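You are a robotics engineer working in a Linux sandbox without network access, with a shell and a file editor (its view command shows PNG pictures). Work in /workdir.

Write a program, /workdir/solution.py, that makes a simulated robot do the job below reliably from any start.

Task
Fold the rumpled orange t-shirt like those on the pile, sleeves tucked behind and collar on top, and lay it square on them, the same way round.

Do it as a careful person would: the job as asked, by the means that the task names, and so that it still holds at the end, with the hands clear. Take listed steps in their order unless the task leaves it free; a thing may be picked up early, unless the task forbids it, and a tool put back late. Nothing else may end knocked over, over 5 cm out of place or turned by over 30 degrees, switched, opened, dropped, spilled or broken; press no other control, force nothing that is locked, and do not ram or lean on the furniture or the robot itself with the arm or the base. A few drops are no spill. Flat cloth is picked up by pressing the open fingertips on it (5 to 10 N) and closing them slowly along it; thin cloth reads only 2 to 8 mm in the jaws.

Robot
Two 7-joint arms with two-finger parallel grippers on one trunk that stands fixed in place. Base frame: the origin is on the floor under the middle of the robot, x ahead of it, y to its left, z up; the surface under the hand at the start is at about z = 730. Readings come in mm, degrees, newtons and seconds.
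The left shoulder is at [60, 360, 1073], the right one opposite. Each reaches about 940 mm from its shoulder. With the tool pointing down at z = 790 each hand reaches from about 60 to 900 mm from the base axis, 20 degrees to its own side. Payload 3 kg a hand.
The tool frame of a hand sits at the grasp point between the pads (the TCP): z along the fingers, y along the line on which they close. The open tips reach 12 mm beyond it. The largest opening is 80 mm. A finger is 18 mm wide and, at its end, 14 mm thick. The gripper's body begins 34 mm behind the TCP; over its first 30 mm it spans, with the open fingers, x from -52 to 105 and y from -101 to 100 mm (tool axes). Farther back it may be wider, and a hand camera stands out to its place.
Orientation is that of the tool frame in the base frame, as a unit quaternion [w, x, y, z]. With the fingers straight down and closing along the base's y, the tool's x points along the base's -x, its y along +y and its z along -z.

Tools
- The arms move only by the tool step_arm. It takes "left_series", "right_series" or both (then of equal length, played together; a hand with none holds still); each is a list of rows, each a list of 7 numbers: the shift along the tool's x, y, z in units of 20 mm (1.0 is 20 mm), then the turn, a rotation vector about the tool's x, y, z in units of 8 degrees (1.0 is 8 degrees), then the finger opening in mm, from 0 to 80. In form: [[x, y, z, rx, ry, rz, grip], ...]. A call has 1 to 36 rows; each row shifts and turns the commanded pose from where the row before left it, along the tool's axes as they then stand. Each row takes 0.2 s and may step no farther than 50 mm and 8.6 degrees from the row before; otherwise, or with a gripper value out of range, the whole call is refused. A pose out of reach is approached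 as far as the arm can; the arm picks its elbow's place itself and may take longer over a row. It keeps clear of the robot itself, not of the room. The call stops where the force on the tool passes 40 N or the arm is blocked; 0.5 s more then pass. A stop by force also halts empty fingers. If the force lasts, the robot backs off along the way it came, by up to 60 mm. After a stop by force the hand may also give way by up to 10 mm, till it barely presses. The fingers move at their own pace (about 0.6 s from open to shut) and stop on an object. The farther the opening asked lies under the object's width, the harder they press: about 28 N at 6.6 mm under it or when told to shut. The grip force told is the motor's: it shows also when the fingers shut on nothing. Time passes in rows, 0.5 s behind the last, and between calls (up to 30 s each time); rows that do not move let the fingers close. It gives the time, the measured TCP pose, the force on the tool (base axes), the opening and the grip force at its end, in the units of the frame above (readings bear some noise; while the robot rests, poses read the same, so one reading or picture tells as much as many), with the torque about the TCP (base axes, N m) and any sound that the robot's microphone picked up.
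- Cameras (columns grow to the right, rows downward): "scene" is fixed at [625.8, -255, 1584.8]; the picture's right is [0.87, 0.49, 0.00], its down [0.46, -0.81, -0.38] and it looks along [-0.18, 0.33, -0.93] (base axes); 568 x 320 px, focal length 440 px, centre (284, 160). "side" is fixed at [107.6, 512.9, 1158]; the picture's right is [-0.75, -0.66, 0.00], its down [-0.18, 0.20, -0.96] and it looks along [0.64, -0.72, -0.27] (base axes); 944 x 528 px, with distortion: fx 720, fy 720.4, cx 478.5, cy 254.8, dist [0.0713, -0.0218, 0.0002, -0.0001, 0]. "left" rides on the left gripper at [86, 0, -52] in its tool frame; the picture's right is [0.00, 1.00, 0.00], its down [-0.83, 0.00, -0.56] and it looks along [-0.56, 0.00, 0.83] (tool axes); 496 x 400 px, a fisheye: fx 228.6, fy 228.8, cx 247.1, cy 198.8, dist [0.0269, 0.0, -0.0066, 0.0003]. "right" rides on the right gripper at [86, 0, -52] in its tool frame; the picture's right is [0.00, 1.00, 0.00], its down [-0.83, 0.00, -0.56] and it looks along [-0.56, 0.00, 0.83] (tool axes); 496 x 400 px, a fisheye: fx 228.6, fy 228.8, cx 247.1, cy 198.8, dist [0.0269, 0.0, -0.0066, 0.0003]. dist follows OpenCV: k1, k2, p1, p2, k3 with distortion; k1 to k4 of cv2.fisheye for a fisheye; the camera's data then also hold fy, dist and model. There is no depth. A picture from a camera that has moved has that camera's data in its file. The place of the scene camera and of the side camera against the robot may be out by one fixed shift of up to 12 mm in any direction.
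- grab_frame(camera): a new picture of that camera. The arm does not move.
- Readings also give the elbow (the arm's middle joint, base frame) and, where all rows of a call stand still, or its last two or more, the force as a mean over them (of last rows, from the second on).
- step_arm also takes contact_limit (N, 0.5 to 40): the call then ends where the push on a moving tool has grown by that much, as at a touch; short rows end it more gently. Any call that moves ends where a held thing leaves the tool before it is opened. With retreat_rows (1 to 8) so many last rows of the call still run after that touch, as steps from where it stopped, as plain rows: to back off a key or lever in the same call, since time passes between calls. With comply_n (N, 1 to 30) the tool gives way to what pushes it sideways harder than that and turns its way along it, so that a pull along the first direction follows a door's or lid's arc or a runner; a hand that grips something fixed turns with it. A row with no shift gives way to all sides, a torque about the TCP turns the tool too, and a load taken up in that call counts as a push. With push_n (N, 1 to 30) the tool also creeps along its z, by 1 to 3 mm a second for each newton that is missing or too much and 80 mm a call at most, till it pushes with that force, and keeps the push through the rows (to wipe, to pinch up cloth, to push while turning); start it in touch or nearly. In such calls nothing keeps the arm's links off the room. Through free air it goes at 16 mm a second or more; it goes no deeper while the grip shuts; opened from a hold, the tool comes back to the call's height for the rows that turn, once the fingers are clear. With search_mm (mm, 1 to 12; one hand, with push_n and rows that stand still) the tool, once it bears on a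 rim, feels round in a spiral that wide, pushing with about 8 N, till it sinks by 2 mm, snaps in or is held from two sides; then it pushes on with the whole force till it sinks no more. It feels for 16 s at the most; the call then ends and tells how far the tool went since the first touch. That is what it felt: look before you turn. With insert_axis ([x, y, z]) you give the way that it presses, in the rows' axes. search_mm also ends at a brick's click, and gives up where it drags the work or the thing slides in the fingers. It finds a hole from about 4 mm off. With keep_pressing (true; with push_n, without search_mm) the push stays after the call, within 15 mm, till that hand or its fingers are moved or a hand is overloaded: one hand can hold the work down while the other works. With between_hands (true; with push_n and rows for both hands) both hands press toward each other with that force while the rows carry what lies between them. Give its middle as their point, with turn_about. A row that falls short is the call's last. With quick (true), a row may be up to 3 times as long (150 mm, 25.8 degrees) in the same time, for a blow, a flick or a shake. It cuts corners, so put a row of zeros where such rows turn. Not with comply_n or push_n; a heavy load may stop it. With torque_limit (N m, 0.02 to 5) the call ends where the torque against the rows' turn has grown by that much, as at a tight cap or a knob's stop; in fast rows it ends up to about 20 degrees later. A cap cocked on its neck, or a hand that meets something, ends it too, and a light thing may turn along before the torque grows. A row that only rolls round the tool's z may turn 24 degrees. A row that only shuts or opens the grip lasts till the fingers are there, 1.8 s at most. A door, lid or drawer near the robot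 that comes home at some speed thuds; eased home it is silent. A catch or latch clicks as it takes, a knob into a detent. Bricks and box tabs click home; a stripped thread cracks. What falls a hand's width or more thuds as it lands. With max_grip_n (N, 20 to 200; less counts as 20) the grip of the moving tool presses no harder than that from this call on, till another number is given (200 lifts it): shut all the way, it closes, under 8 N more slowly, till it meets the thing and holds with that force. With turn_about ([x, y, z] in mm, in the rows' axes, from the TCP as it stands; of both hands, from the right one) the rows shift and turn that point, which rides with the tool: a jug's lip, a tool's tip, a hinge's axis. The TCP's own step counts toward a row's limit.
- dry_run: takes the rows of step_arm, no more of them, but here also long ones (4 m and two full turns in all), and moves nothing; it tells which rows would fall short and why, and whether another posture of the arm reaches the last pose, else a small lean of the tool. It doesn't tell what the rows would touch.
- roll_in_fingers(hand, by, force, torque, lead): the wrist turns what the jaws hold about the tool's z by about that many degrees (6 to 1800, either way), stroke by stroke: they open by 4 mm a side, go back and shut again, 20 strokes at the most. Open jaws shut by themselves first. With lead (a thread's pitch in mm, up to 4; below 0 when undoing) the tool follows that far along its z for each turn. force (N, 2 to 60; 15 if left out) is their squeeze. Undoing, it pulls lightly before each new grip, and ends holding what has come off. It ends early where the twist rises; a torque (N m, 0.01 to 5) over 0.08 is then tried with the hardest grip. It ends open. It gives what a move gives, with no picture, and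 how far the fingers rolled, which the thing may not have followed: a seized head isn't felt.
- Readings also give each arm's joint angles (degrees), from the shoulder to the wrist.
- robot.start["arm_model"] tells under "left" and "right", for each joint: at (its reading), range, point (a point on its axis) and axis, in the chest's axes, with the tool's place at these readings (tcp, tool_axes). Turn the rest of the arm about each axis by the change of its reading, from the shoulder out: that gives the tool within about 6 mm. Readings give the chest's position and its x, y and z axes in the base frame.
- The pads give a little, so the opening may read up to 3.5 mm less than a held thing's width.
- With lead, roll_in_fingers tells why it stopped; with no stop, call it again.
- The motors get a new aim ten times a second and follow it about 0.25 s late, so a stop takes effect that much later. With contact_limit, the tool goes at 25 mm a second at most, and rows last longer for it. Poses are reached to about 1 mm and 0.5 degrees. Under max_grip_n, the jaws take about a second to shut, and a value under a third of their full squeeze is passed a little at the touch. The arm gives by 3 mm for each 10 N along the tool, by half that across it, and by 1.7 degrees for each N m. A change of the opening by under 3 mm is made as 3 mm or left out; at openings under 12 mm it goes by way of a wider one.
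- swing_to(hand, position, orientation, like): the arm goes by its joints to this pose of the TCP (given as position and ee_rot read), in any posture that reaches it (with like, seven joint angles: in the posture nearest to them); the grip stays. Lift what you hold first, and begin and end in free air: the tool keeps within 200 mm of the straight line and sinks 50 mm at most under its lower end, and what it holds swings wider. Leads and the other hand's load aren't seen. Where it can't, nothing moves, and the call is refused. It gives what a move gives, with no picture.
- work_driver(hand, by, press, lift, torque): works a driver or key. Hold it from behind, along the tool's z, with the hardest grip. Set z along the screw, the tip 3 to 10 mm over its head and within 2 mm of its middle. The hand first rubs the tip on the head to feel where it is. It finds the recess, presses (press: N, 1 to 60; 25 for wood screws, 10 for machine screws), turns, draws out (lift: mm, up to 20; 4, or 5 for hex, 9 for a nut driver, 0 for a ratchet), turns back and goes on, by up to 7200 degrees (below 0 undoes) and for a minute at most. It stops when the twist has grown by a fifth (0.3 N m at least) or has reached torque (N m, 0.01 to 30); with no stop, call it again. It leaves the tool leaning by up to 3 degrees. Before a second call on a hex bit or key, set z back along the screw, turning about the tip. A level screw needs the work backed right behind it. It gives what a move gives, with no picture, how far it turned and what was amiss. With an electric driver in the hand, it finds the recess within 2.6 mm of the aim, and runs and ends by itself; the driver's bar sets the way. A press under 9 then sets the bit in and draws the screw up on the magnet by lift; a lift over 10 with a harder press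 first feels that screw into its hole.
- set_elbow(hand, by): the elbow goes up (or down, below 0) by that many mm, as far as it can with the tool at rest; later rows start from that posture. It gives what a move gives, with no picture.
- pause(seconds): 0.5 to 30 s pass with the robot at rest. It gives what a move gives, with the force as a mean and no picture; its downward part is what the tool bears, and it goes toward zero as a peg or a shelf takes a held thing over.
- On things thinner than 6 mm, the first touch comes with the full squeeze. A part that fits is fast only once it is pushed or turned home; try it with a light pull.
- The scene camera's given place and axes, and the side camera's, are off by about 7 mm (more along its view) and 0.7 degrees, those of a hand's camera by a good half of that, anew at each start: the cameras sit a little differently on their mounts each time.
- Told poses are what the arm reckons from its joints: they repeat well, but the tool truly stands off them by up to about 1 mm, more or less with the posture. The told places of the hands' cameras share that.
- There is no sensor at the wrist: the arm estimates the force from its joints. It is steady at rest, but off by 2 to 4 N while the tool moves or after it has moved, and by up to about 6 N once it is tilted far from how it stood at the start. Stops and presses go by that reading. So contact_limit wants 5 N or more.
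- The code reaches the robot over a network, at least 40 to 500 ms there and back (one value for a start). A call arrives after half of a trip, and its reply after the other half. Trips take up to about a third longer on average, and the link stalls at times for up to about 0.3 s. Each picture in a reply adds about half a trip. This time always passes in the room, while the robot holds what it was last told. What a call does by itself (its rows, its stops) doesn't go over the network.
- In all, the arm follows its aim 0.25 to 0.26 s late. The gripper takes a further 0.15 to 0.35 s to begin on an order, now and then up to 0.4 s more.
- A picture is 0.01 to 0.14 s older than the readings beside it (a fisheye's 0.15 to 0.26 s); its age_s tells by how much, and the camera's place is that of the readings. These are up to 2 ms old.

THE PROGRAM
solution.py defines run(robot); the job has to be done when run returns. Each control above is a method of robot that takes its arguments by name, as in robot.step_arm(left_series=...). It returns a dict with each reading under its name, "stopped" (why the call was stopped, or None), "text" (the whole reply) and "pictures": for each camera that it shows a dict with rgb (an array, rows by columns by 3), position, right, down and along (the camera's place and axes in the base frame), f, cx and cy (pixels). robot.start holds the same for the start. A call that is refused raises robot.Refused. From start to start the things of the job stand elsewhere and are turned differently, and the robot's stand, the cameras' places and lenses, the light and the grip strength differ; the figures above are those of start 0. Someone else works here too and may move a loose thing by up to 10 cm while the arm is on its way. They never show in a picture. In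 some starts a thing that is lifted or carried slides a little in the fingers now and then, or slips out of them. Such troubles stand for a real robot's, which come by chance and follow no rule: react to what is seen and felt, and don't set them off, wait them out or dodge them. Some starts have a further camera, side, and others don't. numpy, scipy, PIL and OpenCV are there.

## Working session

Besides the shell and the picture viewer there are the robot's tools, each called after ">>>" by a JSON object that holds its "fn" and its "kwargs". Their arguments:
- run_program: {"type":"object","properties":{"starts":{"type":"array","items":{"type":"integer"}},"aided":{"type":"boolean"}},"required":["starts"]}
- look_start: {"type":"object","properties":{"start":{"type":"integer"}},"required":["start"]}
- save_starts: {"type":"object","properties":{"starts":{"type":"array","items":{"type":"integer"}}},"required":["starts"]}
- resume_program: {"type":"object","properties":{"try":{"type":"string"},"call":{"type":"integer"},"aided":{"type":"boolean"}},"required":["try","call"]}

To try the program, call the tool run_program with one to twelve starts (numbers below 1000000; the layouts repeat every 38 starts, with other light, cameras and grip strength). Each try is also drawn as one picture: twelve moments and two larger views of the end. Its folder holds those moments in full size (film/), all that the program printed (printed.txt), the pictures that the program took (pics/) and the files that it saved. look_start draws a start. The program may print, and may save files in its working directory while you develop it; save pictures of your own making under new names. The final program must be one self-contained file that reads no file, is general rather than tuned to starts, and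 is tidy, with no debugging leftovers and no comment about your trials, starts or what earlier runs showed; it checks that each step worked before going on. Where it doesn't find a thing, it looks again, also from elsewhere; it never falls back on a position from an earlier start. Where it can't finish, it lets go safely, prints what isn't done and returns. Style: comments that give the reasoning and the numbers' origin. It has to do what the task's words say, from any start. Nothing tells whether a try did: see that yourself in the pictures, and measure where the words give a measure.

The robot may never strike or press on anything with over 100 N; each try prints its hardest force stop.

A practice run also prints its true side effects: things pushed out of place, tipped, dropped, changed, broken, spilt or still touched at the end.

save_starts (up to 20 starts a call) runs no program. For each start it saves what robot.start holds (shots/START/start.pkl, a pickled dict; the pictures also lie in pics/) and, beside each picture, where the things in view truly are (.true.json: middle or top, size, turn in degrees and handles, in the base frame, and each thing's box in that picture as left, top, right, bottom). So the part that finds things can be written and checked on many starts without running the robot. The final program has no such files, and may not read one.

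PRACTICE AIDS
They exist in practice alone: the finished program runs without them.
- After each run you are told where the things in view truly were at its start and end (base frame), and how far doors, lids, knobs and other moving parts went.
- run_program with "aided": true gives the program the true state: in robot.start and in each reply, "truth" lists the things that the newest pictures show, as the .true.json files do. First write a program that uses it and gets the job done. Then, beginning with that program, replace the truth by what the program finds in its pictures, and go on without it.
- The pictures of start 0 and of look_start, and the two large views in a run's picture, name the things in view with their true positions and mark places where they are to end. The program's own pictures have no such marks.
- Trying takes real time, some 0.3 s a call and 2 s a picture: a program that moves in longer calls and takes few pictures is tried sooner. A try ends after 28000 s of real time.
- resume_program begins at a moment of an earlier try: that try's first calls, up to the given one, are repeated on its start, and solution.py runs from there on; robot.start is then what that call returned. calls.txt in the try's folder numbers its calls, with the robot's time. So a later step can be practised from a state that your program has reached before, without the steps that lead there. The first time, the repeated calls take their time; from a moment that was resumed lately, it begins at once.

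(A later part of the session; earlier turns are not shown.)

```bash
cd /workdir && sed -n 1,330p src/c_job.py
```

```text
# ---------------------------------------------------------------- the job

PILE_TOP = TABLE + 41.0                 # two folded shirts
PILE_SIZE = np.array([244.0, 215.0])
WIDTH = 208.0                           # of the folded shirt; those on the pile show 205 to 210


def jaws_across(hand, direction):
    """Yaw at which the jaws close across that direction, within the wrist's easy range."""
    return wrap(heading(direction), -45 * OUT[hand], 180)


def across_reach(x, radius):
    """How far past the robot's middle a hand gets at that x, within that radius of its shoulder."""
    return np.sqrt(radius ** 2 - (x - SHOULDER["left"][0]) ** 2) - SHOULDER["left"][1]


def edge_point(mask, inside, direction):
    """Where a ray from inside a mask leaves it for good."""
    points = inside + np.arange(0.0, 400.0)[:, None] * direction
    cells = np.round((points - [PLAN_X[0], PLAN_Y[0]]) / CELL).astype(int)
    cells = np.clip(cells, 0, np.array(mask.shape) - 1)
    hits = np.nonzero(mask[cells[:, 0], cells[:, 1]])[0]
    if not len(hits):
        raise Trouble("no cloth where it should lie")
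    return points[hits[-1]]


class Frame:
    """Axes of something that lies on the table: along its length, and across to the left of that."""

    def __init__(self, origin, angle):
        self.origin, self.angle = np.asarray(origin, float), float(angle)
        self.along, self.across = way(angle), way(angle + 90)

    def place(self, along, across):
        return self.origin + along * self.along + across * self.across

    def local(self, points):
        return (np.asarray(points) - self.origin) @ turned(self.angle)

    def box(self, size):
        return np.array([self.place(i * size[0] / 2, j * size[1] / 2) for i, j in ((1, 1), (1, -1), (-1, -1), (-1, 1))])


def find_pile(cameras):
    """The pile by its print, which lies 57 mm from its middle and 10 mm under its highest point.
    A shirt that lies open shows a print too, but has more cloth round it."""
    plan = Plan(cameras, PILE_TOP - 10)
    piles = [Frame(middle + 57 * way(angle) - 4 * way(angle + 90), angle) for middle, angle in plan.prints()]

    def crowded(pile):
        ring = filled(pile.box(PILE_SIZE + 110)) & ~filled(pile.box(PILE_SIZE + 50))
        return area(ring & plan.orange) / area(ring)

    piles = [p for p in piles if crowded(p) < 0.35]
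    return min(piles, key=crowded) if piles else None


def side_line(frame, mask, side, stations):
    """How far out the cloth reaches on that side, at each station along the frame."""
    return np.array([frame.local(edge_point(mask, frame.place(s, 0), side * frame.across))[1] for s in stations])


def radius(hand, points):
    """Level distance from a hand's shoulder. Upright at the table, a hand works from 290 to 790 mm."""
    return np.linalg.norm(np.asarray(points) - SHOULDER[hand][:2], axis=-1)


class Job:
    def __init__(self, robot):
        self.arms = Arms(robot)
        self.home = None                # where the pile belongs, while it stands elsewhere

    # ------------------------------------------------------------ looking

    def overview(self, x, y, z=400.0):
        self.arms.travel({h: dict(x=x, y=y + 200 * OUT[h], z=TABLE + z, yaw=-90 * OUT[h], pitch=-5, roll=0, grip=80)
                          for h in HANDS}, TABLE + 150)
        return [self.arms.picture(h) for h in HANDS]

    def survey(self):
        arms, T = self.arms, TABLE
        arms.move({h: [dict(x=480, y=-70 + 260 * OUT[h], z=T + 490, yaw=0, pitch=-5, roll=0, grip=80)] for h in HANDS})
        ahead = [arms.picture(h) for h in HANDS]
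        inward = self.overview(500, 0, 470)
        plan = Plan(inward, T)
        band = (PLAN_Y > -250) & (PLAN_Y < 250)
        rises = np.mean((plan.light[6:] > 1.07 * plan.light[:-6])[:, band] & (plan.seen[:-6] & ~plan.orange[:-6] & ~plan.orange[6:])[:, band], 1)
        rows = np.nonzero((rises > 0.55) & (PLAN_X[3:-3] < 600))[0]
        self.near = PLAN_X[3 + rows[-1]] - 17
        self.pile = find_pile(ahead[1:]) or find_pile(inward[1:]) or find_pile(ahead[:1])
        if self.pile is None:
            raise Trouble("the pile does not show")
        pile_left = self.pile.box(PILE_SIZE)[:, 1].max()
        plan = Plan(ahead + inward, T + 65)
        wicker = opened(cv2.morphologyEx(((plan.yellow > 0.18) & (plan.red > 0.08)).astype(np.uint8), cv2.MORPH_CLOSE, disc(8)), 20)
        wicker &= (PLAN_X[:, None] > self.near + 400) & (PLAN_X[:, None] < self.near + 680) & (PLAN_Y > pile_left + 380) & ~grown(np.any(plan.garments(), 0), 30)
        self.basket = points_of(wicker)[:, 1].min() if area(wicker) > 5000 else 600.0
        self.settle()
        log('near', self.near, 'pile', self.pile.origin.round(), round(self.pile.angle, 1), 'left', round(pile_left), 'basket', self.basket, 'yc', round(self.yc), 'xn', self.xn)
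        dbg('survey', plan, masks=[wicker], polys=[self.pile.box(PILE_SIZE)])
        return ahead + inward

    def settle(self):
        for self.xn in (max(self.near + 30, 330), min(max(self.near + 30, 330), self.near + 48)):
            hem = np.arange(-400.0, 200.0)
            easy = (radius('right', np.column_stack([0 * hem + self.xn + 25, hem])) > 305) & (radius('left', np.column_stack([0 * hem + self.xn + 195, hem])) < 760)
            self.yc = max(self.pile.box(PILE_SIZE)[:, 1].max() + 32 + LENGTH / 2, hem[np.argmax(easy)] + LENGTH / 2 - 22)
            if self.basket > self.yc + 235:
                break

    def shirt_in(self, cameras, height=4.0):
        corners = self.pile.box(PILE_SIZE + 8)
        plan = Plan(cameras, TABLE + height, np.vstack([np.column_stack([corners, [z] * 4]) for z in (TABLE, PILE_TOP - 6)]))
        things = plan.garments()
        if not things:
            raise Trouble("the shirt does not show")
        return plan, opened(max(things, key=area), 5)

    def look(self, tag):
        plan, shirt = self.shirt_in(self.overview(max(self.xn + 130, 440), self.yc))
        lie = Lie(shirt)
        lie.face_up = area(shirt & plan.cream) > 2500
        log(tag, 'score', round(lie.score), 'angle', round(lie.angle, 1), lie.origin.round(), 'up', lie.face_up)
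        dbg(tag, plan, polys=[CUT @ turned(lie.angle).T + lie.origin])
        return lie

    def over_pile(self, spot):
        """A picture from straight above: at this pitch the camera is 63 mm behind the fingers."""
        self.arms.travel({'right': dict(xy=np.clip(spot + [0, -20], [400, -900], [800, 0]), z=TABLE + 340, yaw=90, pitch=-20, roll=0, grip=80)})
        return self.arms.picture('right')

    def locate_pile(self, spot):
        for shift in ((0, 0), (-60, -90), (60, 90)):
            picture = self.over_pile(spot + shift)
            pile = find_pile([picture])
            if pile is not None:
                log('pile', pile.origin.round(), round(pile.angle, 1))
                self.pile = pile
                return picture
        raise Trouble("the pile does not show")

    def stack_outline(self, picture, spot):
        plan = Plan([picture], PILE_TOP)
        stacks = [m for m in plan.garments() if np.linalg.norm(points_of(m).mean(0) - spot) < 150]
        if not stacks:
            raise Trouble("the pile does not show")
        middle, size, angle = cv2.minAreaRect(points_of(max(stacks, key=area)).astype(np.float32))
        return Frame(middle, wrap(angle, self.pile.angle, 90))

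    # ------------------------------------------------------------ handling

    def pinch(self, spots, opening=44.0, surface=TABLE + 3.0, pitch=0.0, approach=True):
        """Press the open fingertips on the cloth and close them. spots: place and yaw for each hand."""
        arms = self.arms
        z = surface + TIP
        pitch = {h: level_pitch(h, [*p, z], yaw, pitch[h] if isinstance(pitch, dict) else pitch) for h, (p, yaw) in spots.items()}
        down = {h: dict(xy=p, yaw=yaw, pitch=pitch[h], roll=0, grip=opening) for h, (p, yaw) in spots.items()}
        arms.move({h: [dict(down[h], z=z + 130)] * approach + [dict(down[h], z=z + 14)] for h in spots}, ease=1)
        for attempt in range(2):
            low = {h: z + 1 + (opening / 2 + 7) * abs(arms.axes(h)[2, 1]) + 9 * abs(arms.axes(h)[2, 0]) for h in spots}
            arms.move({h: [dict(xy=spots[h][0], z=low[h], grip=opening)] for h in spots}, pace=6)
            if self.squeeze(spots):
                return
            arms.move({h: [dict(z=z + 14, grip=opening)] for h in spots})
        raise Trouble("a pinch caught nothing")

    def squeeze(self, hands):
        arms = self.arms
        if arms.script is not None:
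            return True
        try:
            arms.rows({h: [dict(), dict(), dict(grip=0), dict()] for h in hands}, push_n=7.0)
        except Trouble as trouble:
            log('pinch trouble', trouble)
        log('pinched', {h: arms.opening(h) for h in hands})
        return min(arms.opening(h) for h in hands) > 1.2 and not arms.now['stopped']

    def pinch_end(self, frame, places, opening, surface):
        """Pinch both corners at one end of the strip, the left hand the far one. The hands are only
        170 mm apart, so they lean apart, and come in from their own sides."""
        arms = self.arms
        spots = {h: (places[h], frame.angle - 90 * OUT[h]) for h in HANDS}
        pitch = {h: level_pitch(h, [*p, surface + TIP], yaw, 14) for h, (p, yaw) in spots.items()}
        pitch = {h: level_pitch(h, [*p, surface + TIP], yaw, 28 - pitch[other(h)]) for h, (p, yaw) in spots.items()}
        log('pitch', pitch)
        arms.move({h: [dict(xy=p + [0, 130 * OUT[h]], z=TABLE + 220, yaw=yaw, pitch=pitch[h], roll=12, grip=opening),
                       dict(xy=p, z=TABLE + 100)] for h, (p, yaw) in spots.items()})
        self.pinch(spots, opening, surface, pitch, approach=False)

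    def release(self, hands, opening=36.0):
        self.arms.move({h: [dict(grip=opening)] for h in hands})

    def draw_out(self, tip, direction, middle):
        """The left hand lifts the shirt by a tip and lays its lowest end out on the table."""
        arms, T = self.arms, TABLE
        self.park('right')
        self.pinch({'left': (tip - 20 * direction, jaws_across('left', direction))})
        xw, ya = max(self.near + 180, 450), max(self.pile.box(PILE_SIZE)[:, 1].max() + 70, -150)
        arms.move({'left': [dict(xy=(tip + middle) / 2, z=T + 250, pitch=0), dict(x=xw, y=ya, z=T + 600, yaw=0)]}, ease=2, wait=2)
        for yaw, enough in ((0, 390), (-170, 385), (-40, 372), (20, 350)):
            arms.move({'left': [dict(y=ya + 20, z=T + 560, yaw=yaw), dict(y=ya + 190, z=T + 495), dict(y=ya + 480, z=T + 290)],
                       'right': [dict(), dict(), dict(x=xw, y=ya + 60, z=T + 330, yaw=90, pitch=-15)]}, ease=2)
            plan, shirt = self.shirt_in([arms.picture('right')])
            rim = outline(shirt)
            rim = rim[rim[:, 1] < arms.at('left')[1] - 150]
            tail = rim[np.argmax(np.linalg.norm(rim - arms.at('left')[:2], axis=1))]
            reach = np.linalg.norm(tail - arms.at('left')[:2])
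            log('tail', tail, round(reach))
            dbg('tail', plan, [tail], masks=[shirt])
            if reach > enough:
                return tail, tip_direction(shirt, tail), min(reach, 408)
            arms.move({'right': [dict(x=450, y=-450, z=1150), dict()], 'left': [dict(y=ya + 350, z=T + 450), dict(y=ya, z=T + 600)]}, ease=2, wait=2)
        raise Trouble("the lowest corner keeps curling under")

    def open_up(self, cameras):
        arms, T = self.arms, TABLE
        plan, heap = self.shirt_in(cameras, 8)
        rim = outline(heap)
        middle = points_of(heap).mean(0)
        tip = rim[np.argmax((rim - middle)[:, 1] + 0.5 * np.linalg.norm(rim - middle, axis=1))]
        dbg('heap', plan, [tip], masks=[heap])
        tail, d, reach = self.draw_out(tip, tip_direction(heap, tip), middle)
        self.pinch({'right': (tail - 22 * d, wrap(heading(d) + 90, 0, 180))})
        yc, xn = self.yc, self.xn
        yd, half = yc + 20, (reach + 92) / 2
        x0 = min(xn + 380, 890, self.near + 580)
        arms.move({'left': [dict(z=T + 400), dict(x=x0, y=yd + half, yaw=-90)],
                   'right': [dict(z=T + 200, pitch=0), dict(x=x0, y=yd - half, z=T + 400, yaw=0)]}, ease=2, wait=2)
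        arms.move({h: [dict(x=x0 - 110, z=T + 335), dict(x=xn + 10, z=T + 70)] for h in HANDS}, ease=2)
        arms.move({'left': [dict(y=yd + half - 15, z=T + 35)], 'right': [dict(z=T + 50)]})
        self.release(['left'], 50)
        arms.travel({'left': dict(x=max(xn + 170, 450), y=yd + 90, z=T + 400, pitch=-10, grip=80)}, T + 150)
        plan, shirt = self.shirt_in([arms.picture('left')], 6)
        lie = Lie(shirt)
        side = 1 if lie.place(*SLEEVE_TIP)[0] > lie.place(SLEEVE_TIP[0], -SLEEVE_TIP[1])[0] else -1
        shoulder = lie.place(52, 120 * side)
        log('diagonal', round(lie.score), round(lie.angle), shoulder.round(), 'print', area(shirt & plan.cream))
        dbg('diag', plan, [shoulder], polys=[CUT @ turned(lie.angle).T + lie.origin])
        if lie.score < 380:
            raise Trouble("the collar does not show")
        self.pinch({'left': (shoulder, wrap(lie.angle, -90, 180))})
        self.hang_and_lay(reach, 52, right=dict(pitch=30), rise=25)

    def hang_and_lay(self, span, top, right={}, rise=0.0, tilt=0.0):
        arms, T, xn = self.arms, TABLE, self.xn
        drop = 395.0
        y = {'left': self.yc + LENGTH / 2 - top, 'right': self.yc + LENGTH / 2 - top - span}
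        x0 = {h: min(xn + 465, self.near + 575, 60 + np.sqrt(890 ** 2 - (y[h] - SHOULDER[h][1]) ** 2)) for h in HANDS}
        dz = {'left': 0.0, 'right': rise}
        more = {'left': {}, 'right': right}
        arms.move({h: [dict(z=T + 130), dict(x=x0[h] - 130, y=y[h], z=T + drop + 20 + dz[h], **{**dict(yaw=-90 * OUT[h], pitch=0), **more[h]}), dict(x=x0[h])] for h in HANDS}, ease=2, wait=3)
        arms.move({h: [dict(x=x0[h] - 10, z=T + drop + dz[h]), dict(x=xn + 45, z=T + 50 + dz[h] / 2, pitch=more[h].get('pitch', 0) / 2),
                       dict(x=xn + 8 - dz[h] / 2, z=T + 28, roll=np.clip((radius(h, [xn, y[h]]) - 310) / 5, 0, tilt) * OUT[h], pitch=0)] for h in HANDS}, ease=2)
        self.release(HANDS)

    def turn_over(self, lie):
        side = 1 if lie.place(0, 100)[0] > lie.place(0, -100)[0] else -1
        along, out = way(lie.angle), way(lie.angle + 90 * side)
        t = WIDTH / 2 + 21
        top = edge_point(lie.mask, lie.place(150, t * side), -along)
        rim = outline(lie.mask)
        corner = rim[np.argmax(rim @ unit(along + 0.8 * out))]
        hem = edge_point(lie.mask, corner - (HALF_WIDTH - 3 - t) * out - 100 * along, along)
        log('turn_over top', lie.local(top).round(), 'corner', lie.local(corner).round(), 'hem', lie.local(hem).round())
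        top, hem = top + 16 * along, hem - 16 * along

        def act():
            self.pinch({h: (p, wrap(lie.angle, -90 * OUT[h], 180)) for h, p in zip(HANDS, (top, hem))}, opening=36)
            self.hang_and_lay(np.linalg.norm(hem - top) + 4, lie.local(top)[0], tilt=20.0)

        self.arms.perform(act)

    def far_flap(self, lie):
        arms, T = self.arms, TABLE
        frame = Frame(lie.origin, lie.angle)            # along runs to the hem, across away from the robot
        stations = np.arange(70.0, 451.0, 38.0)
        near = side_line(frame, lie.mask, -1, stations)
        slope, offset = np.polyfit(stations, near, 1)
        log('near edge', near.round().tolist())
        frame = Frame(frame.place(0, offset + WIDTH / 2), frame.angle + np.degrees(slope))
        rim = outline(lie.mask)
        corner = rim[np.argmax(rim @ unit(frame.along + 0.8 * frame.across))]
        tip = rim[np.argmax(rim @ frame.across)]
        log('corner', frame.local(corner).round(), 'tip', frame.local(tip).round())
        spot = {'left': tip - 24 * frame.across, 'right': corner - 20 * frame.across - 16 * frame.along}
        if spot['left'][1] + 115 > self.basket:
            spot['left'] -= max(spot['left'][0] - self.near - 372, 0) * frame.across

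        def act():
            self.pinch({'left': (spot['left'], frame.angle + 90), 'right': (spot['right'], frame.angle + 180)}, 36.0, pitch={'left': 18, 'right': 0})
            steps = {}
            for h, loop, height in zip(HANDS, (22.0, 29.0), (26.0, 30.0)):
                s, start = frame.local(spot[h])
                goal = WIDTH - start + loop
                middle, r = (start + goal) / 2, (start - goal) / 2
                steps[h] = [dict(xy=frame.place(s, middle + r * np.cos(a)), z=T + 16 + (height - 16) * a / np.pi + (0.7 * r + 5) * np.sin(a),
                                 **(dict(roll=-np.clip((radius(h, spot[h]) - 430) / 5, 0, 20) * a / np.pi) if h == 'right' else dict(pitch=arms.aim[h][4] * (1 - a / np.pi / 2))))
                            for a in np.linspace(0, np.pi, 9)[1:]]
            arms.move(steps, pace=30, ease=1)
            self.release(HANDS, 30)
            arms.move({h: [dict(xy=arms.aim[h][:2] - 30 * frame.across, z=arms.aim[h][2] + 6)] for h in HANDS}, pace=15)

        arms.perform(act)
        return frame

    def half_fold(self, frame):
        arms, T = self.arms, TABLE
        plan, strip = self.shirt_in(self.overview(max(self.xn + 110, 440), self.yc), 10)
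        stations = np.array([60.0, 100.0, 150.0, 230.0, 320.0, 390.0, 450.0])
        near, far = (side_line(frame, strip, side, stations) for side in (-1, 1))
        slope, offset = np.polyfit(stations, (near + far) / 2, 1)
        log('strip', near.round().tolist(), far.round().tolist(), 'widths', (far - near).round().tolist())
        frame = Frame(frame.place(0, offset), frame.angle + np.degrees(slope))
        frame = Frame(frame.place(np.percentile(frame.local(points_of(strip))[:, 0], 0.1), 0), frame.angle)
        dbg('strip', plan, [frame.origin], masks=[strip])
        opening, aside = 36.0, max(np.mean((far - near)[-2:]) / 2 - 19, 82)
        t = {'left': aside, 'right': -aside}
        hem = {h: frame.local(edge_point(strip, frame.place(300, t[h]), frame.along))[0] for h in HANDS}
        log('hem', hem)
        x, y = frame.place(40, t['right'])
        pull = max(y - across_reach(x, 815) - opening / 2, 5)
        pulled = Frame(frame.place(pull + opening / 2 - 4, 0), frame.angle)
        log('pulled', round(pull))

        def act():
            self.pinch_end(frame, {h: frame.place(hem[h] - 28 + opening / 2, t[h]) for h in HANDS}, opening, T + 5)
            arms.move({h: [dict(z=T + 30), dict(xy=arms.aim[h][:2] + pull * frame.along, z=T + 30 + min(pull / 3, 32))] for h in HANDS}, pace=20)
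```

```bash
cd /workdir && sed -n 331,800p src/c_job.py; cat src/z_dev.py; cat dev/build.sh
```

```text
            steps = {}
            for h in HANDS:
                start, goal = pulled.local(arms.aim[h][:2])[0], (36, 50)[V(2, 6)]
                middle, r = (start + goal) / 2, (start - goal) / 2
                steps[h] = [dict(xy=pulled.place(middle + r * np.cos(a), t[h]), z=T + 24 + 18 * a / np.pi + 0.85 * r * np.sin(a), roll=min(12, 18 * a))
                            for a in np.linspace(0, np.pi, 9)[1:]]
            arms.move(steps, pace=30, ease=1)
            self.release(HANDS, 30)
            arms.move({h: [dict(xy=arms.aim[h][:2] - 22 * frame.along, z=arms.aim[h][2] + 8)] for h in HANDS}, pace=15)
            arms.move({h: [dict(z=T + 110), dict(y=arms.aim[h][1] + (100 if h == 'left' else -200), z=T + 200)] for h in HANDS})

        arms.perform(act, elbow=1.0)
        return pulled

    # ------------------------------------------------------------ the pile

    def stroke(self, pile, side, distance, tilt):
        """A shove from the side that lies that many degrees round from the pile's collar: the better
        hand for it, the mm of reach that it lacks, its first and last place, and the pile after it."""
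        outward = way(pile.angle + side)
        touch = pile.origin + outward * ((116 if abs(side) == 90 else 131) + TIP * np.sin(np.radians(tilt)))
        places = np.column_stack([touch + np.outer([25, -distance], outward), [TABLE + 17] * 2])
        fingers = attitude(heading(-outward), tilt, 0.0)[:, 2]
        lack = {h: -ease_of_reach(h, places, fingers).min() for h in HANDS}
        lack['left'] += 1 + max(-200 - places[:, 1].min(), 0)       # farther over, its forearm meets the trunk
        hand = min(lack, key=lack.get)
        return hand, lack[hand], places, Frame(pile.origin - distance * outward, pile.angle)

    def route(self, choices, fault, tilt):
        """The cheapest of those lists of shoves; fault rates where the pile ends, in mm."""
        def end(legs):
            return Frame(self.pile.origin - sum(d * way(self.pile.angle + side) for side, d in legs), self.pile.angle)

        best = (np.inf, None)
        for cost, legs in sorted((20 * fault(end(legs)) + sum(d + 70 for _, d in legs), legs) for legs in choices):
            if cost >= best[0]:
                break
            pile = self.pile
            for leg in legs:
                _, lack, _, pile = self.stroke(pile, *leg, tilt)
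                cost += 10 * (lack + max(self.near + 70 - pile.origin[0], 0))
            best = min(best, (cost, legs))
        log('route', round(best[0]), best[1])
        return best[1]

    def shove(self, side, distance, tilt=0.0):
        """Slide the pile with both open fingertips; at the far right corner, that goes between them."""
        arms = self.arms
        hand, lack, (first, last), after = self.stroke(self.pile, side, distance, tilt)
        log('shove', side, round(distance), hand, round(lack), first.round())
        push = unit(last - first)[:2]
        yaw = jaws_across(hand, push)

        def act():
            arms.move({hand: [dict(xy=first[:2], z=TABLE + 200, yaw=yaw, pitch=tilt * np.sign(way(yaw) @ push), roll=0, grip=80),
                              dict(z=first[2])]}, pace=30, ease=2)
            arms.move({hand: [dict(xy=last[:2])]}, pace=12, ease=1)
            arms.move({hand: [dict(xy=last[:2] - 25 * push, z=last[2] + 10), dict(z=TABLE + 200)]})

        if hand == 'left':
            self.park('right')
        arms.perform(act, [hand])
        if hand == 'left':
            self.park('left')
        return after.origin

    def park(self, hand):
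        self.arms.travel({hand: dict(x=430, y=560 * OUT[hand], z=TABLE + 400, yaw=-90 * OUT[hand], pitch=0, roll=0)})

    def bring_pile(self, fold_y):
        """Slide the pile as little as is needed for both hands to work over it."""
        shoves = [(side, d) for side in (-41, 0, -90, 180) for d in range(40, 300, 20)]
        choices = [[]] + [[a] for a in shoves] + [[a, b] for a in shoves for b in shoves if a[0] != b[0]]

        def fault(pile):
            left, right = pile.place(-105, 85), pile.place(-105, -85)
            missing = [radius('left', pile.place(150, 85)) - 870, 295 - radius('right', right),
                       (left - right) @ unit(SHOULDER['right'][:2] - right) - 95,
                       pile.box(PILE_SIZE)[:, 1].max() + 50 - fold_y, self.near + 100 - pile.origin[0]]
            slack = 15.0 * np.any(pile.origin != self.pile.origin)
            return np.sum(np.maximum(np.add(missing, slack), 0))

        for _ in range(4):
            legs = self.route(choices, fault, 0.0)
            if not legs:
                return
            self.home = self.home or self.pile
            self.locate_pile(self.shove(*legs[0]))

    def return_pile(self, picture):
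        if self.home is None:
            return
        seen = self.stack_outline(picture, self.pile.origin)
        bias, twist = self.pile.origin - seen.origin, self.pile.angle - seen.angle
        for _ in range(5):
            along, across = self.pile.local(self.home.origin)
            log('return', round(along), round(across), round(self.pile.angle - self.home.angle, 1))
            a, b = (180 if along > 0 else 0, abs(along)), (90 if across < 0 else -90, abs(across))
            legs = self.route([[], [a], [b], [a, b], [b, a]], lambda p: max(np.linalg.norm(p.origin - self.home.origin) - 18, 0), 20.0)
            if not legs:
                self.home = None
                return
            spot = self.shove(*legs[0], 20.0)
            seen = self.stack_outline(self.over_pile(spot), spot)
            self.pile = Frame(seen.origin + bias, seen.angle + twist)

    def carry(self, frame):
        arms, T = self.arms, TABLE
        plan, bundle = self.shirt_in(self.overview(max(self.xn + 110, 440), frame.place(130, 0)[1], 350), 18)
        log('bundle', np.percentile(frame.local(points_of(bundle)), [0.3, 99.7], axis=0).round().tolist())
        dbg('bundle', plan, masks=[bundle])
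        self.park('left')
        self.locate_pile(self.pile.origin)
        self.bring_pile(points_of(bundle)[:, 1].min())
        pile = self.pile
        plan, bundle = self.shirt_in(self.overview(max(self.xn + 110, 440), frame.place(170, 0)[1], 350), 18)
        points = frame.local(points_of(bundle))
        length = np.percentile(points[:, 0], 99.5)
        sides = np.percentile(points[points[:, 0] > length - 70, 1], [1, 99])
        half = max(np.ptp(sides) / 2 - 20, 82)
        bite, opening = (28, 38)[V(2, 2)], 56
        ends = {h: edge_point(bundle, frame.place(100, sides.mean() + half * OUT[h]), frame.along) for h in HANDS}
        spots = {h: ends[h] - (bite - opening / 2) * frame.along for h in HANDS}
        start, Z = (spots['left'] + spots['right']) / 2, PILE_TOP

        def both(middle, z, angle, roll=0.0):
            return {h: dict(xy=middle + half * OUT[h] * way(angle + 90), z=z, yaw=angle - 90 * OUT[h], roll=roll * OUT[h]) for h in HANDS}

        def follow(stops, **options):
            arms.move({h: [stop[h] for stop in stops] for h in HANDS}, **options)

        def act():
            self.pinch_end(frame, spots, opening, T + 8)
            lift = [both(start - back * frame.along, T + z, frame.angle) for back, z in ((10, 70), (70, 190), (110, 260), (120, 310))]
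            first = (135, 155)[V(2, 4)]
            high, over = start - 120 * frame.along, pile.place(first, 0)
            turn = [both(high + k * (over - high), Z + 270, frame.angle + k * wrap(pile.angle - frame.angle)) for k in np.linspace(0, 1, 7)[1:]]
            follow(lift + turn, pace=30, ease=2, wait=4)
            if arms.script is None: snap('carry')
            tilt = min((0, 15, 30)[V(3)], max(radius('right', pile.place(-100, -85)) - 310, 0) / 4)
            follow([both(pile.place(s, 0), Z + z, pile.angle, tilt * k) for s, z, k in ((first - 6, 250, 0), (-60, 65, 0.7), (-100, 28, 1))], pace=22, ease=1)
            if arms.script is None: snap('placed')
            self.release(HANDS, 44)
            follow([both(pile.place(-125, 0), Z + 60, pile.angle, tilt), both(pile.place(-135, 0), Z + 130, pile.angle, tilt / 2)], pace=25)
            arms.move({h: [dict(y=arms.aim[h][1] + 120 * OUT[h], z=T + 260, roll=0)] for h in HANDS})

        arms.perform(act, elbow=1.0)
        self.park('left')
        picture = self.over_pile(pile.origin)
        dbg('end', Plan([picture], T + 62), polys=[pile.box(PILE_SIZE)])
        snap('end')
        return picture


def run(robot):
    job = Job(robot)
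    job.open_up(job.survey())
    lie = job.look('laid')
    for _ in range(3):
        if lie.score < 380:
            raise Trouble("not open")
        was_up = lie.face_up
        job.turn_over(lie)
        lie = job.look('turned')
        if was_up:
            break
    job.return_pile(job.carry(job.half_fold(job.far_flap(lie))))

# DEV
import time as _time, pickle as _pickle, os as _os, traceback as _tb
_STARTS={'[592.8, 198.4, 1058.6]': 0, '[514.4, 235.2, 1042.1]': 1, '[429.2, 320.9, 1070.9]': 2, '[593.8, 146.2, 1058.7]': 3, '[605.8, 155.3, 1085.8]': 4, '[603.1, 122.6, 1071.9]': 5, '[407.8, -46.7, 1083.3]': 6, '[640.3, 276.7, 1090.0]': 7, '[603.7, 276.4, 1009.8]': 8, '[515.4, 243.8, 1014.1]': 9, '[536.8, 280.1, 995.9]': 10, '[529.8, 281.0, 1090.2]': 11, '[408.7, 37.9, 1090.3]': 12, '[482.7, 48.1, 1039.8]': 13, '[657.0, 116.0, 1085.8]': 14, '[587.3, 182.0, 1079.2]': 15, '[520.4, 96.4, 1094.5]': 16, '[580.0, 249.8, 1060.4]': 17, '[407.6, 47.4, 1056.2]': 18, '[648.6, 177.1, 1030.0]': 19, '[652.1, 178.7, 1081.7]': 20, '[520.4, 294.4, 1069.3]': 21, '[491.5, 219.6, 1036.4]': 22, '[545.7, 90.3, 1001.1]': 23, '[577.3, 173.0, 1096.2]': 24, '[547.9, 265.8, 1085.6]': 25, '[544.4, 225.6, 1058.1]': 26, '[664.5, 197.8, 1021.5]': 27, '[489.9, 257.4, 1068.9]': 28, '[679.6, 126.8, 1073.0]': 29, '[630.8, 204.4, 997.8]': 30, '[561.2, 165.0, 1013.3]': 31, '[551.9, 116.9, 1090.2]': 32, '[607.6, 211.7, 1002.3]': 33, '[606.2, 228.7, 993.7]': 34, '[616.6, 222.6, 1092.1]': 35, '[656.9, 184.3, 1058.1]': 36, '[577.7, 278.0, 1048.0]': 37}
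_S={'n':0,'shots':0,'robot':None}
_ORDER=[0,1,2,3,6,7,10,11,13,16,26,28]
def V(n,every=1):
    k=_ORDER.index(_S['n']) if _S['n'] in _ORDER else _S['n']
    return k//every%n
def log(*a):
    with open('log.txt','a') as f: print(*a,file=f)
def _r(v): return np.round(np.array(v,float)).astype(int).tolist()
class _Log:
    def __init__(s,robot):
        s.r=robot; s.start=robot.start; s.Refused=robot.Refused; s.t0=_time.time(); s.n=0; s.last=None
    def __getattr__(s,name):
        def call(**k):
            rep=getattr(s.r,name)(**k); s.n+=1
            if name=='dry_run':
                log(f'#{s.n} dry',rep['text'].split(chr(10))[0][:200] if 'other arm' in rep['text'] else rep['text'][:300].replace(chr(10),' ')); return rep
            if name=='grab_frame':
                tr=[t for t in rep.get('truth') or [] if t['name']=='orange t-shirt']
                txt=' '.join(f"{a}={np.array(t[a]).tolist()}".replace('.0','').replace(' ','') for t in tr for a in t if a not in('name','box','centre'))
                txt+=' '+' '.join(f"P{_r(t['centre'][:2])}{round(t['yaw']+90)}".replace(' ','') for t in rep.get('truth') or [] if 'folded' in t['name'])
                if txt!=s.last: log(f"#{s.n} pic {k['camera']}",txt)
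                s.last=txt
                return rep
            n=len(k.get('left_series') or k.get('right_series') or [])
            extra=[l for l in rep['text'].split('\n') if 'reach' in l or 'sound' in l or 'heard' in l]
            log(f"#{s.n} [{_time.time()-s.t0:.0f}s t={rep['t']}] {name[:4]} {n}",{a:b for a,b in k.items() if a in('hand','push_n','contact_limit')} or '',
              *[f"| {h[0]} {_r(rep[h+'_position'])} F{_r(rep[h+'_wrist_force'])} w{rep[h+'_grip_width']} q{_r(rep[h+'_joint angles'])}".replace(', ',',') for h in HANDS if h+'_series' in k or k.get('hand')==h],rep['stopped'] or '',*extra)
            return rep
        return call
def dbg(tag,plan,points=(),polys=(),masks=()):
    _S['shots']+=1
    im=np.clip(plan.colour*200,0,255).astype(np.uint8)[:,:,::-1].copy()
    px=lambda p:np.round((np.asarray(p,float)[...,:2][...,::-1]-[PLAN_Y[0],PLAN_X[0]])/CELL).astype(np.int32)
    for m in masks: cv2.drawContours(im,cv2.findContours(m.astype(np.uint8),cv2.RETR_LIST,cv2.CHAIN_APPROX_NONE)[0],-1,(255,0,255),1)
    for p in polys: cv2.polylines(im,[px(p)],True,(0,160,0),1)
    for p in points: cv2.circle(im,tuple(px(p).tolist()),3,(255,0,0),-1)
    cv2.imwrite(f"d{_S['shots']:02d}_{tag}.png",im[::-1,::-1])
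    _pickle.dump(plan.cameras,open(f"d{_S['shots']:02d}_{tag}.pkl",'wb'))
def snap(tag):
    _S['shots']+=1; r=_S['robot']
    for cam in ('side','scene'):
        if cam in _S['cams'] and (cam=='side' or tag!='hang'):
            cv2.imwrite(f"s{_S['shots']:02d}_{tag}_{cam}.jpg",r.grab_frame(camera=cam)['pictures'][cam]['rgb'][:,:,::-1])
_run=run
def run(robot):
    _S['n']=_STARTS.get(str(robot.start['left_position']),0); _S['robot']=_Log(robot); _S['cams']=list(robot.start['pictures']) or ['side','scene']
    log('start',_S['n'],_os.getcwd())
    try: _run(_S['robot'])
    except Exception as e:
        log(_tb.format_exc()); print('EXC',repr(e)[:100])
cd /workdir; cat src/a_motion.py src/b_vision.py src/b2_shape.py src/c_job.py src/z_dev.py $1 > solution.py; python3 -c "import runpy; runpy.run_path('solution.py'); print('ok')"; python3 -m pyflakes solution.py 2>/dev/null | head
```

```bash
cd /workdir && ls runs/015_start0 | head -50; cat dev/sheet.py; cat dev/stages.py; cat dev/score.py; cat dev/layouts.py; cat dev/x_rehearse.py; cat dev/fake2.py
```

```text
calls.txt
d01_survey.pkl
d01_survey.png
d02_heap.pkl
d02_heap.png
d03_tail.pkl
d03_tail.png
d04_diag.pkl
d04_diag.png
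d05_laid.pkl
d05_laid.png
d06_turned.pkl
d06_turned.png
d07_turned.pkl
d07_turned.png
d08_strip.pkl
d08_strip.png
d09_bundle.pkl
d09_bundle.png
d12_end.pkl
d12_end.png
film
film.png
log.txt
pics
printed.txt
s10_carry_scene.jpg
s10_carry_side.jpg
s11_placed_scene.jpg
s11_placed_side.jpg
s13_end_scene.jpg
s13_end_side.jpg
solution.py
"sheet.py RUN starts(comma|all) glob [cols] [half-size mm] [scale]: crops of the plan pictures round the shirt, one row a start"
import sys,glob,os,re,cv2,numpy as np,pickle
sys.path.insert(0,'/workdir/dev')
from zoom import *
run=sys.argv[1]; starts=sorted(int(d.split('start')[1]) for d in glob.glob(f'/workdir/runs/{run}_start*')) if sys.argv[2]=='all' else list(map(int,sys.argv[2].split(',')))
pat=re.compile(sys.argv[3]); cols=int(sys.argv[4]); half=float(sys.argv[5]) if len(sys.argv)>5 else 310; sc=float(sys.argv[6]) if len(sys.argv)>6 else 0.55
N=int(2*half*sc); ims=[]
for n in starts:
    d=f'/workdir/runs/{run}_start{n}/'
    fs=sorted((f for f in os.listdir(d) if re.match(r'[ds]\d\d_',f) and not f.endswith('png') and pat.search(f)),key=lambda f:f[1:3])
    for f in fs:
        if f.endswith('pkl'):
            cams=pickle.load(open(d+f,'rb')); z=785 if 'end' in f or 'pile' in f else 737
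            plan=Plan(cams,float(z)); g=plan.garments()
            if 'end' in f or 'pile' in f: m=max(g,key=lambda m:area(m&plan.cream))
            else: m=max(g,key=lambda m:points_of(m)[:,1].mean()+area(m)/1000)
            p=points_of(m); c=(p.min(0)+p.max(0))/2
            im=ortho(cams,c[0]-half,c[0]+half,c[1]-half,c[1]+half,z,sc,False)
        else:
            im=cv2.imread(d+f); h,w=im.shape[:2]; k=N/min(w,int(h*1.3)); im=cv2.resize(im,None,fx=k,fy=k,interpolation=cv2.INTER_AREA); x=max(0,(im.shape[1]-N)//2); im=im[:,x:x+N]
        o=np.zeros((N,N,3),np.uint8); o[:min(N,im.shape[0]),:min(N,im.shape[1])]=im[:N,:N]
        cv2.putText(o,f'{n} {f[:-4]}',(4,14),0,0.5,(0,130,0),2); ims.append(o)
while len(ims)%cols: ims.append(ims[0]*0)
cv2.imwrite('/workdir/view/a.jpg',np.vstack([np.hstack(ims[i:i+cols]) for i in range(0,len(ims),cols)]),[1,88])
"true own corners at each overview, in the frame of the last turned lay"
import sys,re,glob,numpy as np
def way(a): return np.array([np.cos(np.radians(a)),np.sin(np.radians(a))])
for n in sys.argv[2].split(','):
    L=open(f'/workdir/runs/{sys.argv[1]}_start{n}/log.txt').read().split('\n'); last=None; out=[]
    for l in L:
        if ' pic ' in l and 'own_corners' in l: last=l
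        m=re.match(r'(turned|strip|bundle)',l)
        if m:
            if m.group(1)=='turned':
                a=float(re.search(r'angle (\S+)',l).group(1)); o=np.array(re.search(r'\[(.*?)\]',l).group(1).split(),float); out=[]
            g=lambda k:np.array(eval(re.search(r'\b'+k+r'=(\S+)',last).group(1)),float)
            f=lambda p:str(np.column_stack([(np.atleast_2d(p)[:,:2]-o)@way(a),(np.atleast_2d(p)[:,:2]-o)@way(a+90),np.atleast_2d(p)[:,2]-730]).round().astype(int).tolist()).replace(' ','')
            out.append(f"{m.group(1)} {f(g('own_corners'))} neck{f(g('neck'))} top{g('top_z')-730:.0f}")
    print(n,*out,sep='\n   ')
"true end state in the pile's frame, from the last logged picture"
import sys,glob,re,numpy as np
def way(a): return np.array([np.cos(np.radians(a)),np.sin(np.radians(a))])
for d in sorted(glob.glob(f'/workdir/runs/{sys.argv[1]}_start*'),key=lambda d:int(d.split('start')[1])):
    L=[l for l in open(d+'/log.txt') if ' pic ' in l and 'corners' in l and ' P[' in l]
    if not L: continue
    l=L[-1]; g=lambda k:np.array(eval(re.search(r'\b'+k+r'=(\S+)',l).group(1)),float)
    P=re.findall(r'P(\[[-\d,]+\])(-?\d+)',l)[0]; o=np.array(eval(P[0])); a=float(P[1])
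    f=lambda p:np.column_stack([(np.atleast_2d(p)[:,:2]-o)@way(a),(np.atleast_2d(p)[:,:2]-o)@way(a+90),np.atleast_2d(p)[:,2]-771]).round().astype(int)
    c=f(g('corners')); c=c[np.argsort(np.arctan2(c[:,1],c[:,0]))]
    print(d.split('start')[1],'corners',str(c.tolist()).replace(' ',''),'top',g('top_z')-771,'hem',str(f(g('own_corners'))[:2].tolist()).replace(' ',''),'neck',f(g('neck'))[0],g('lies_open'))
import json,glob,numpy as np,pickle
def layout(n):
    seen={}
    for f in sorted(glob.glob(f'/workdir/shots/{n}/pics/*.true.json')):
        d=json.load(open(f)); d=d if isinstance(d,list) else d.get('things',d)
        for t in d:
            k=t['name']+(str(round(t['centre'][2])) if 'folded' in t['name'] else '')
            seen.setdefault(k,t)
    return seen
if __name__=='__main__':
    s=layout(0)
    for k,t in s.items(): print(k,{a:b for a,b in t.items() if a!='box'})
    import sys
    exec(open('/workdir/src/a_motion.py').read()+open('/workdir/src/b_vision.py').read())
    for n in range(38):
        s=layout(n); p=[t for k,t in s.items() if 'folded' in k]; p.sort(key=lambda t:-t['centre'][2])
        st=pickle.load(open(f'/workdir/shots/{n}/start.pkl','rb'))
        plan=Plan([st['pictures'][h] for h in HANDS],730.)
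        blue=(plan.yellow<-0.25)[:,(PLAN_Y>-500)&(PLAN_Y<300)].mean(1)>0.3
        far=PLAN_X[np.argmax(blue&(PLAN_X>700))]
        t=p[0] if p else None
        if t:
            c=np.array(t['centre'][:2]); a=way(t['yaw']+90); b=way(t['yaw']+180)
            cs=np.array([c+i*122*a+j*107*b for i in(-1,1) for j in(-1,1)])
            print(n,'near',int(far-700),'pile',c.astype(int),'dir',int(t['yaw']+90),'ymax',int(cs[:,1].max()),'xmin',int(cs[:,0].min()),'xmax',int(cs[:,0].max()),'Rfar',int(np.linalg.norm(c+122*a-[60,-360])),'Rnear',int(np.linalg.norm(c-122*a-[60,-360])),'Lnearleft',int(np.linalg.norm(c-122*a+85*b-[60,360])),'heap',np.array(s['orange t-shirt']['centre'][:2]).astype(int))

# rehearsal: real robot, scripted cloth
import inspect as _in
def _shirt_in(self,cams,height=0):
    class P: cream=np.zeros((len(PLAN_X),len(PLAN_Y)),bool)
    plan=P(); self.k+=1; k=self.k; T=lambda ang,o:CUT@turned(ang).T+o
    X=PLAN_X[:,None]; Y=PLAN_Y[None]
    if k==1: return plan,self.heap
    if k==2: l=self.arms.at('left')[:2]; return plan,filled([l,l+[100,-300],l+[0,-400],l+[-100,-300]])
    if k==3: return plan,filled(T(-136,[self.xn+228,self.yc+175]))&(X>self.xn-20)
    m=filled(T(-90,[self.xn+(125 if k<5 else 110),self.yc+244]))&(X>self.xn+6)
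    if k==5: plan.cream=m
    if k>=7: m&=X<self.xn+216
    if k>=8:
        fr=[f for f in _in.stack() if f.function=='carry'][0].frame.f_locals['frame']
        m=filled(Frame(fr.place(122,0),fr.angle).box([244,210]))
    return plan,m
_move=Arms.move
def _safe_move(self,steps,*a,**k):
    try: _move(self,steps,*a,**k)
    except Trouble as t:
        who=[f.function for f in _in.stack()[1:4]]
        if who[0]=='travel' and 'force' not in str(t): log('TRAVELSHORT',who); raise
        log('FAIL',who,t)
        if 'force' in str(t): _move(self,{h:[dict(z=self.aim[h][2]+100)] for h in steps})
def run(robot):
    global dbg,snap
    _S['n']=_STARTS.get(str(robot.start['left_position']),0); _S['robot']=_Log(robot); _S['cams']=[]
    dbg=lambda *a,**k:None; snap=dbg
    try:
        job=Job(_S['robot']); cams=job.survey(); arms=job.arms
        plan,heap=job.shirt_in(cams,8); job.heap=heap; job.k=0
        mid=points_of(heap).mean(0)
        job.park('right'); job.pinch({'left':(mid,-90)},70,TABLE+20)
        arms.move({'left':[dict(z=TABLE+520),dict(x=max(job.near-120,150),y=850),dict(grip=80)]},wait=3)
        job.overview(500,0,470)
        Job.shirt_in=_shirt_in; Arms.move=_safe_move
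        Job.squeeze=lambda s,h:True
        Arms.picture0=Arms.picture
        Arms.picture=lambda s,h:Arms.picture0(s,h) if _in.stack()[1].function=='over_pile' else None
        job.open_up(cams); lie=job.look('laid')
        for i in range(2): job.turn_over(lie); lie=job.look('turned')
        job.return_pile(job.carry(job.half_fold(job.far_flap(lie))))
    except Exception as e:
        log(_tb.format_exc()); print('EXC',repr(e)[:100])
"offline smoke test: an ideal robot, scripted cloth"
import sys,pickle,runpy,numpy as np,os
from scipy.spatial.transform import Rotation as R
sys.path.insert(0,'/workdir/dev'); from layouts import layout
n=int(sys.argv[1]); os.makedirs('/tmp/f',exist_ok=True); os.chdir('/tmp/f'); open('log.txt','w')
class Robot:
    class Refused(Exception): pass
    def __init__(s): s.start=pickle.load(open(f'/workdir/shots/{n}/start.pkl','rb')); s.s=dict(s.start,stopped=None,text='',t=0)
    def step_arm(s,**k):
        for h in('left','right'):
            if h+'_series' not in k: continue
            w,x,y,z=s.s[h+'_ee_rot']; r=R.from_quat([x,y,z,w]); p=np.array(s.s[h+'_position']); assert len(k[h+'_series'])<=36
            for row in k[h+'_series']: p=p+r.apply(np.array(row[:3])*20); r=r*R.from_rotvec(np.array(row[3:6])*8,degrees=True)
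            x,y,z,w=r.as_quat(); s.s.update({h+'_position':p,h+'_ee_rot':[w,x,y,z],h+'_grip_width':row[6] or 4})
        return dict(s.s)
    def swing_to(s,hand,position,orientation,like): s.s.update({hand+'_position':position,hand+'_ee_rot':orientation}); return dict(s.s)
    def dry_run(s,**k): assert all(len(v)<=36 for v in k.values()); return dict(text='')
    def grab_frame(s,camera): return dict(pictures=s.start['pictures'])
g=runpy.run_path('/workdir/solution.py'); G=g['run'].__globals__; G.update(g); J=G['Job']; F=G['Frame']
L=layout(n); P=L['folded orange t-shirt761']; near=dict(zip(range(38),[340,432,456,280,324,380,186,386,296,342,190,488,300,335,240,336,384,190,240,404,386,450,390,284,290,246,240,294,190,238,388,342,390,406,400,336,382,346]))[n]
def survey(s):
    s.near=near; s.pile=F(P['centre'][:2],P['yaw']+90); s.basket=s.pile.box(G['PILE_SIZE'])[:,1].max()+480; s.settle(); G['log']('near',near,'yc',s.yc,'xn',s.xn); return [s.arms.robot.start['pictures'][h] for h in('left','right')]
J.survey=survey
J.locate_pile=lambda s,spot:setattr(s,'pile',F(spot,s.pile.angle))
J.stack_outline=lambda s,pic,spot:F(spot,s.pile.angle)
g['run'](Robot())
print(n,*[l.strip() for l in open('log.txt') if l.startswith(('near ','route','Trace','  ')) or 'Error' in l or 'FAIL' in l],sep=' | ')
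```

```bash
cd /workdir && python3 dev/sheet.py 015 all 'd05_laid|d06_turned|d05_turned|d06_laid' 6 320 0.45
```

```text
(no output)
```

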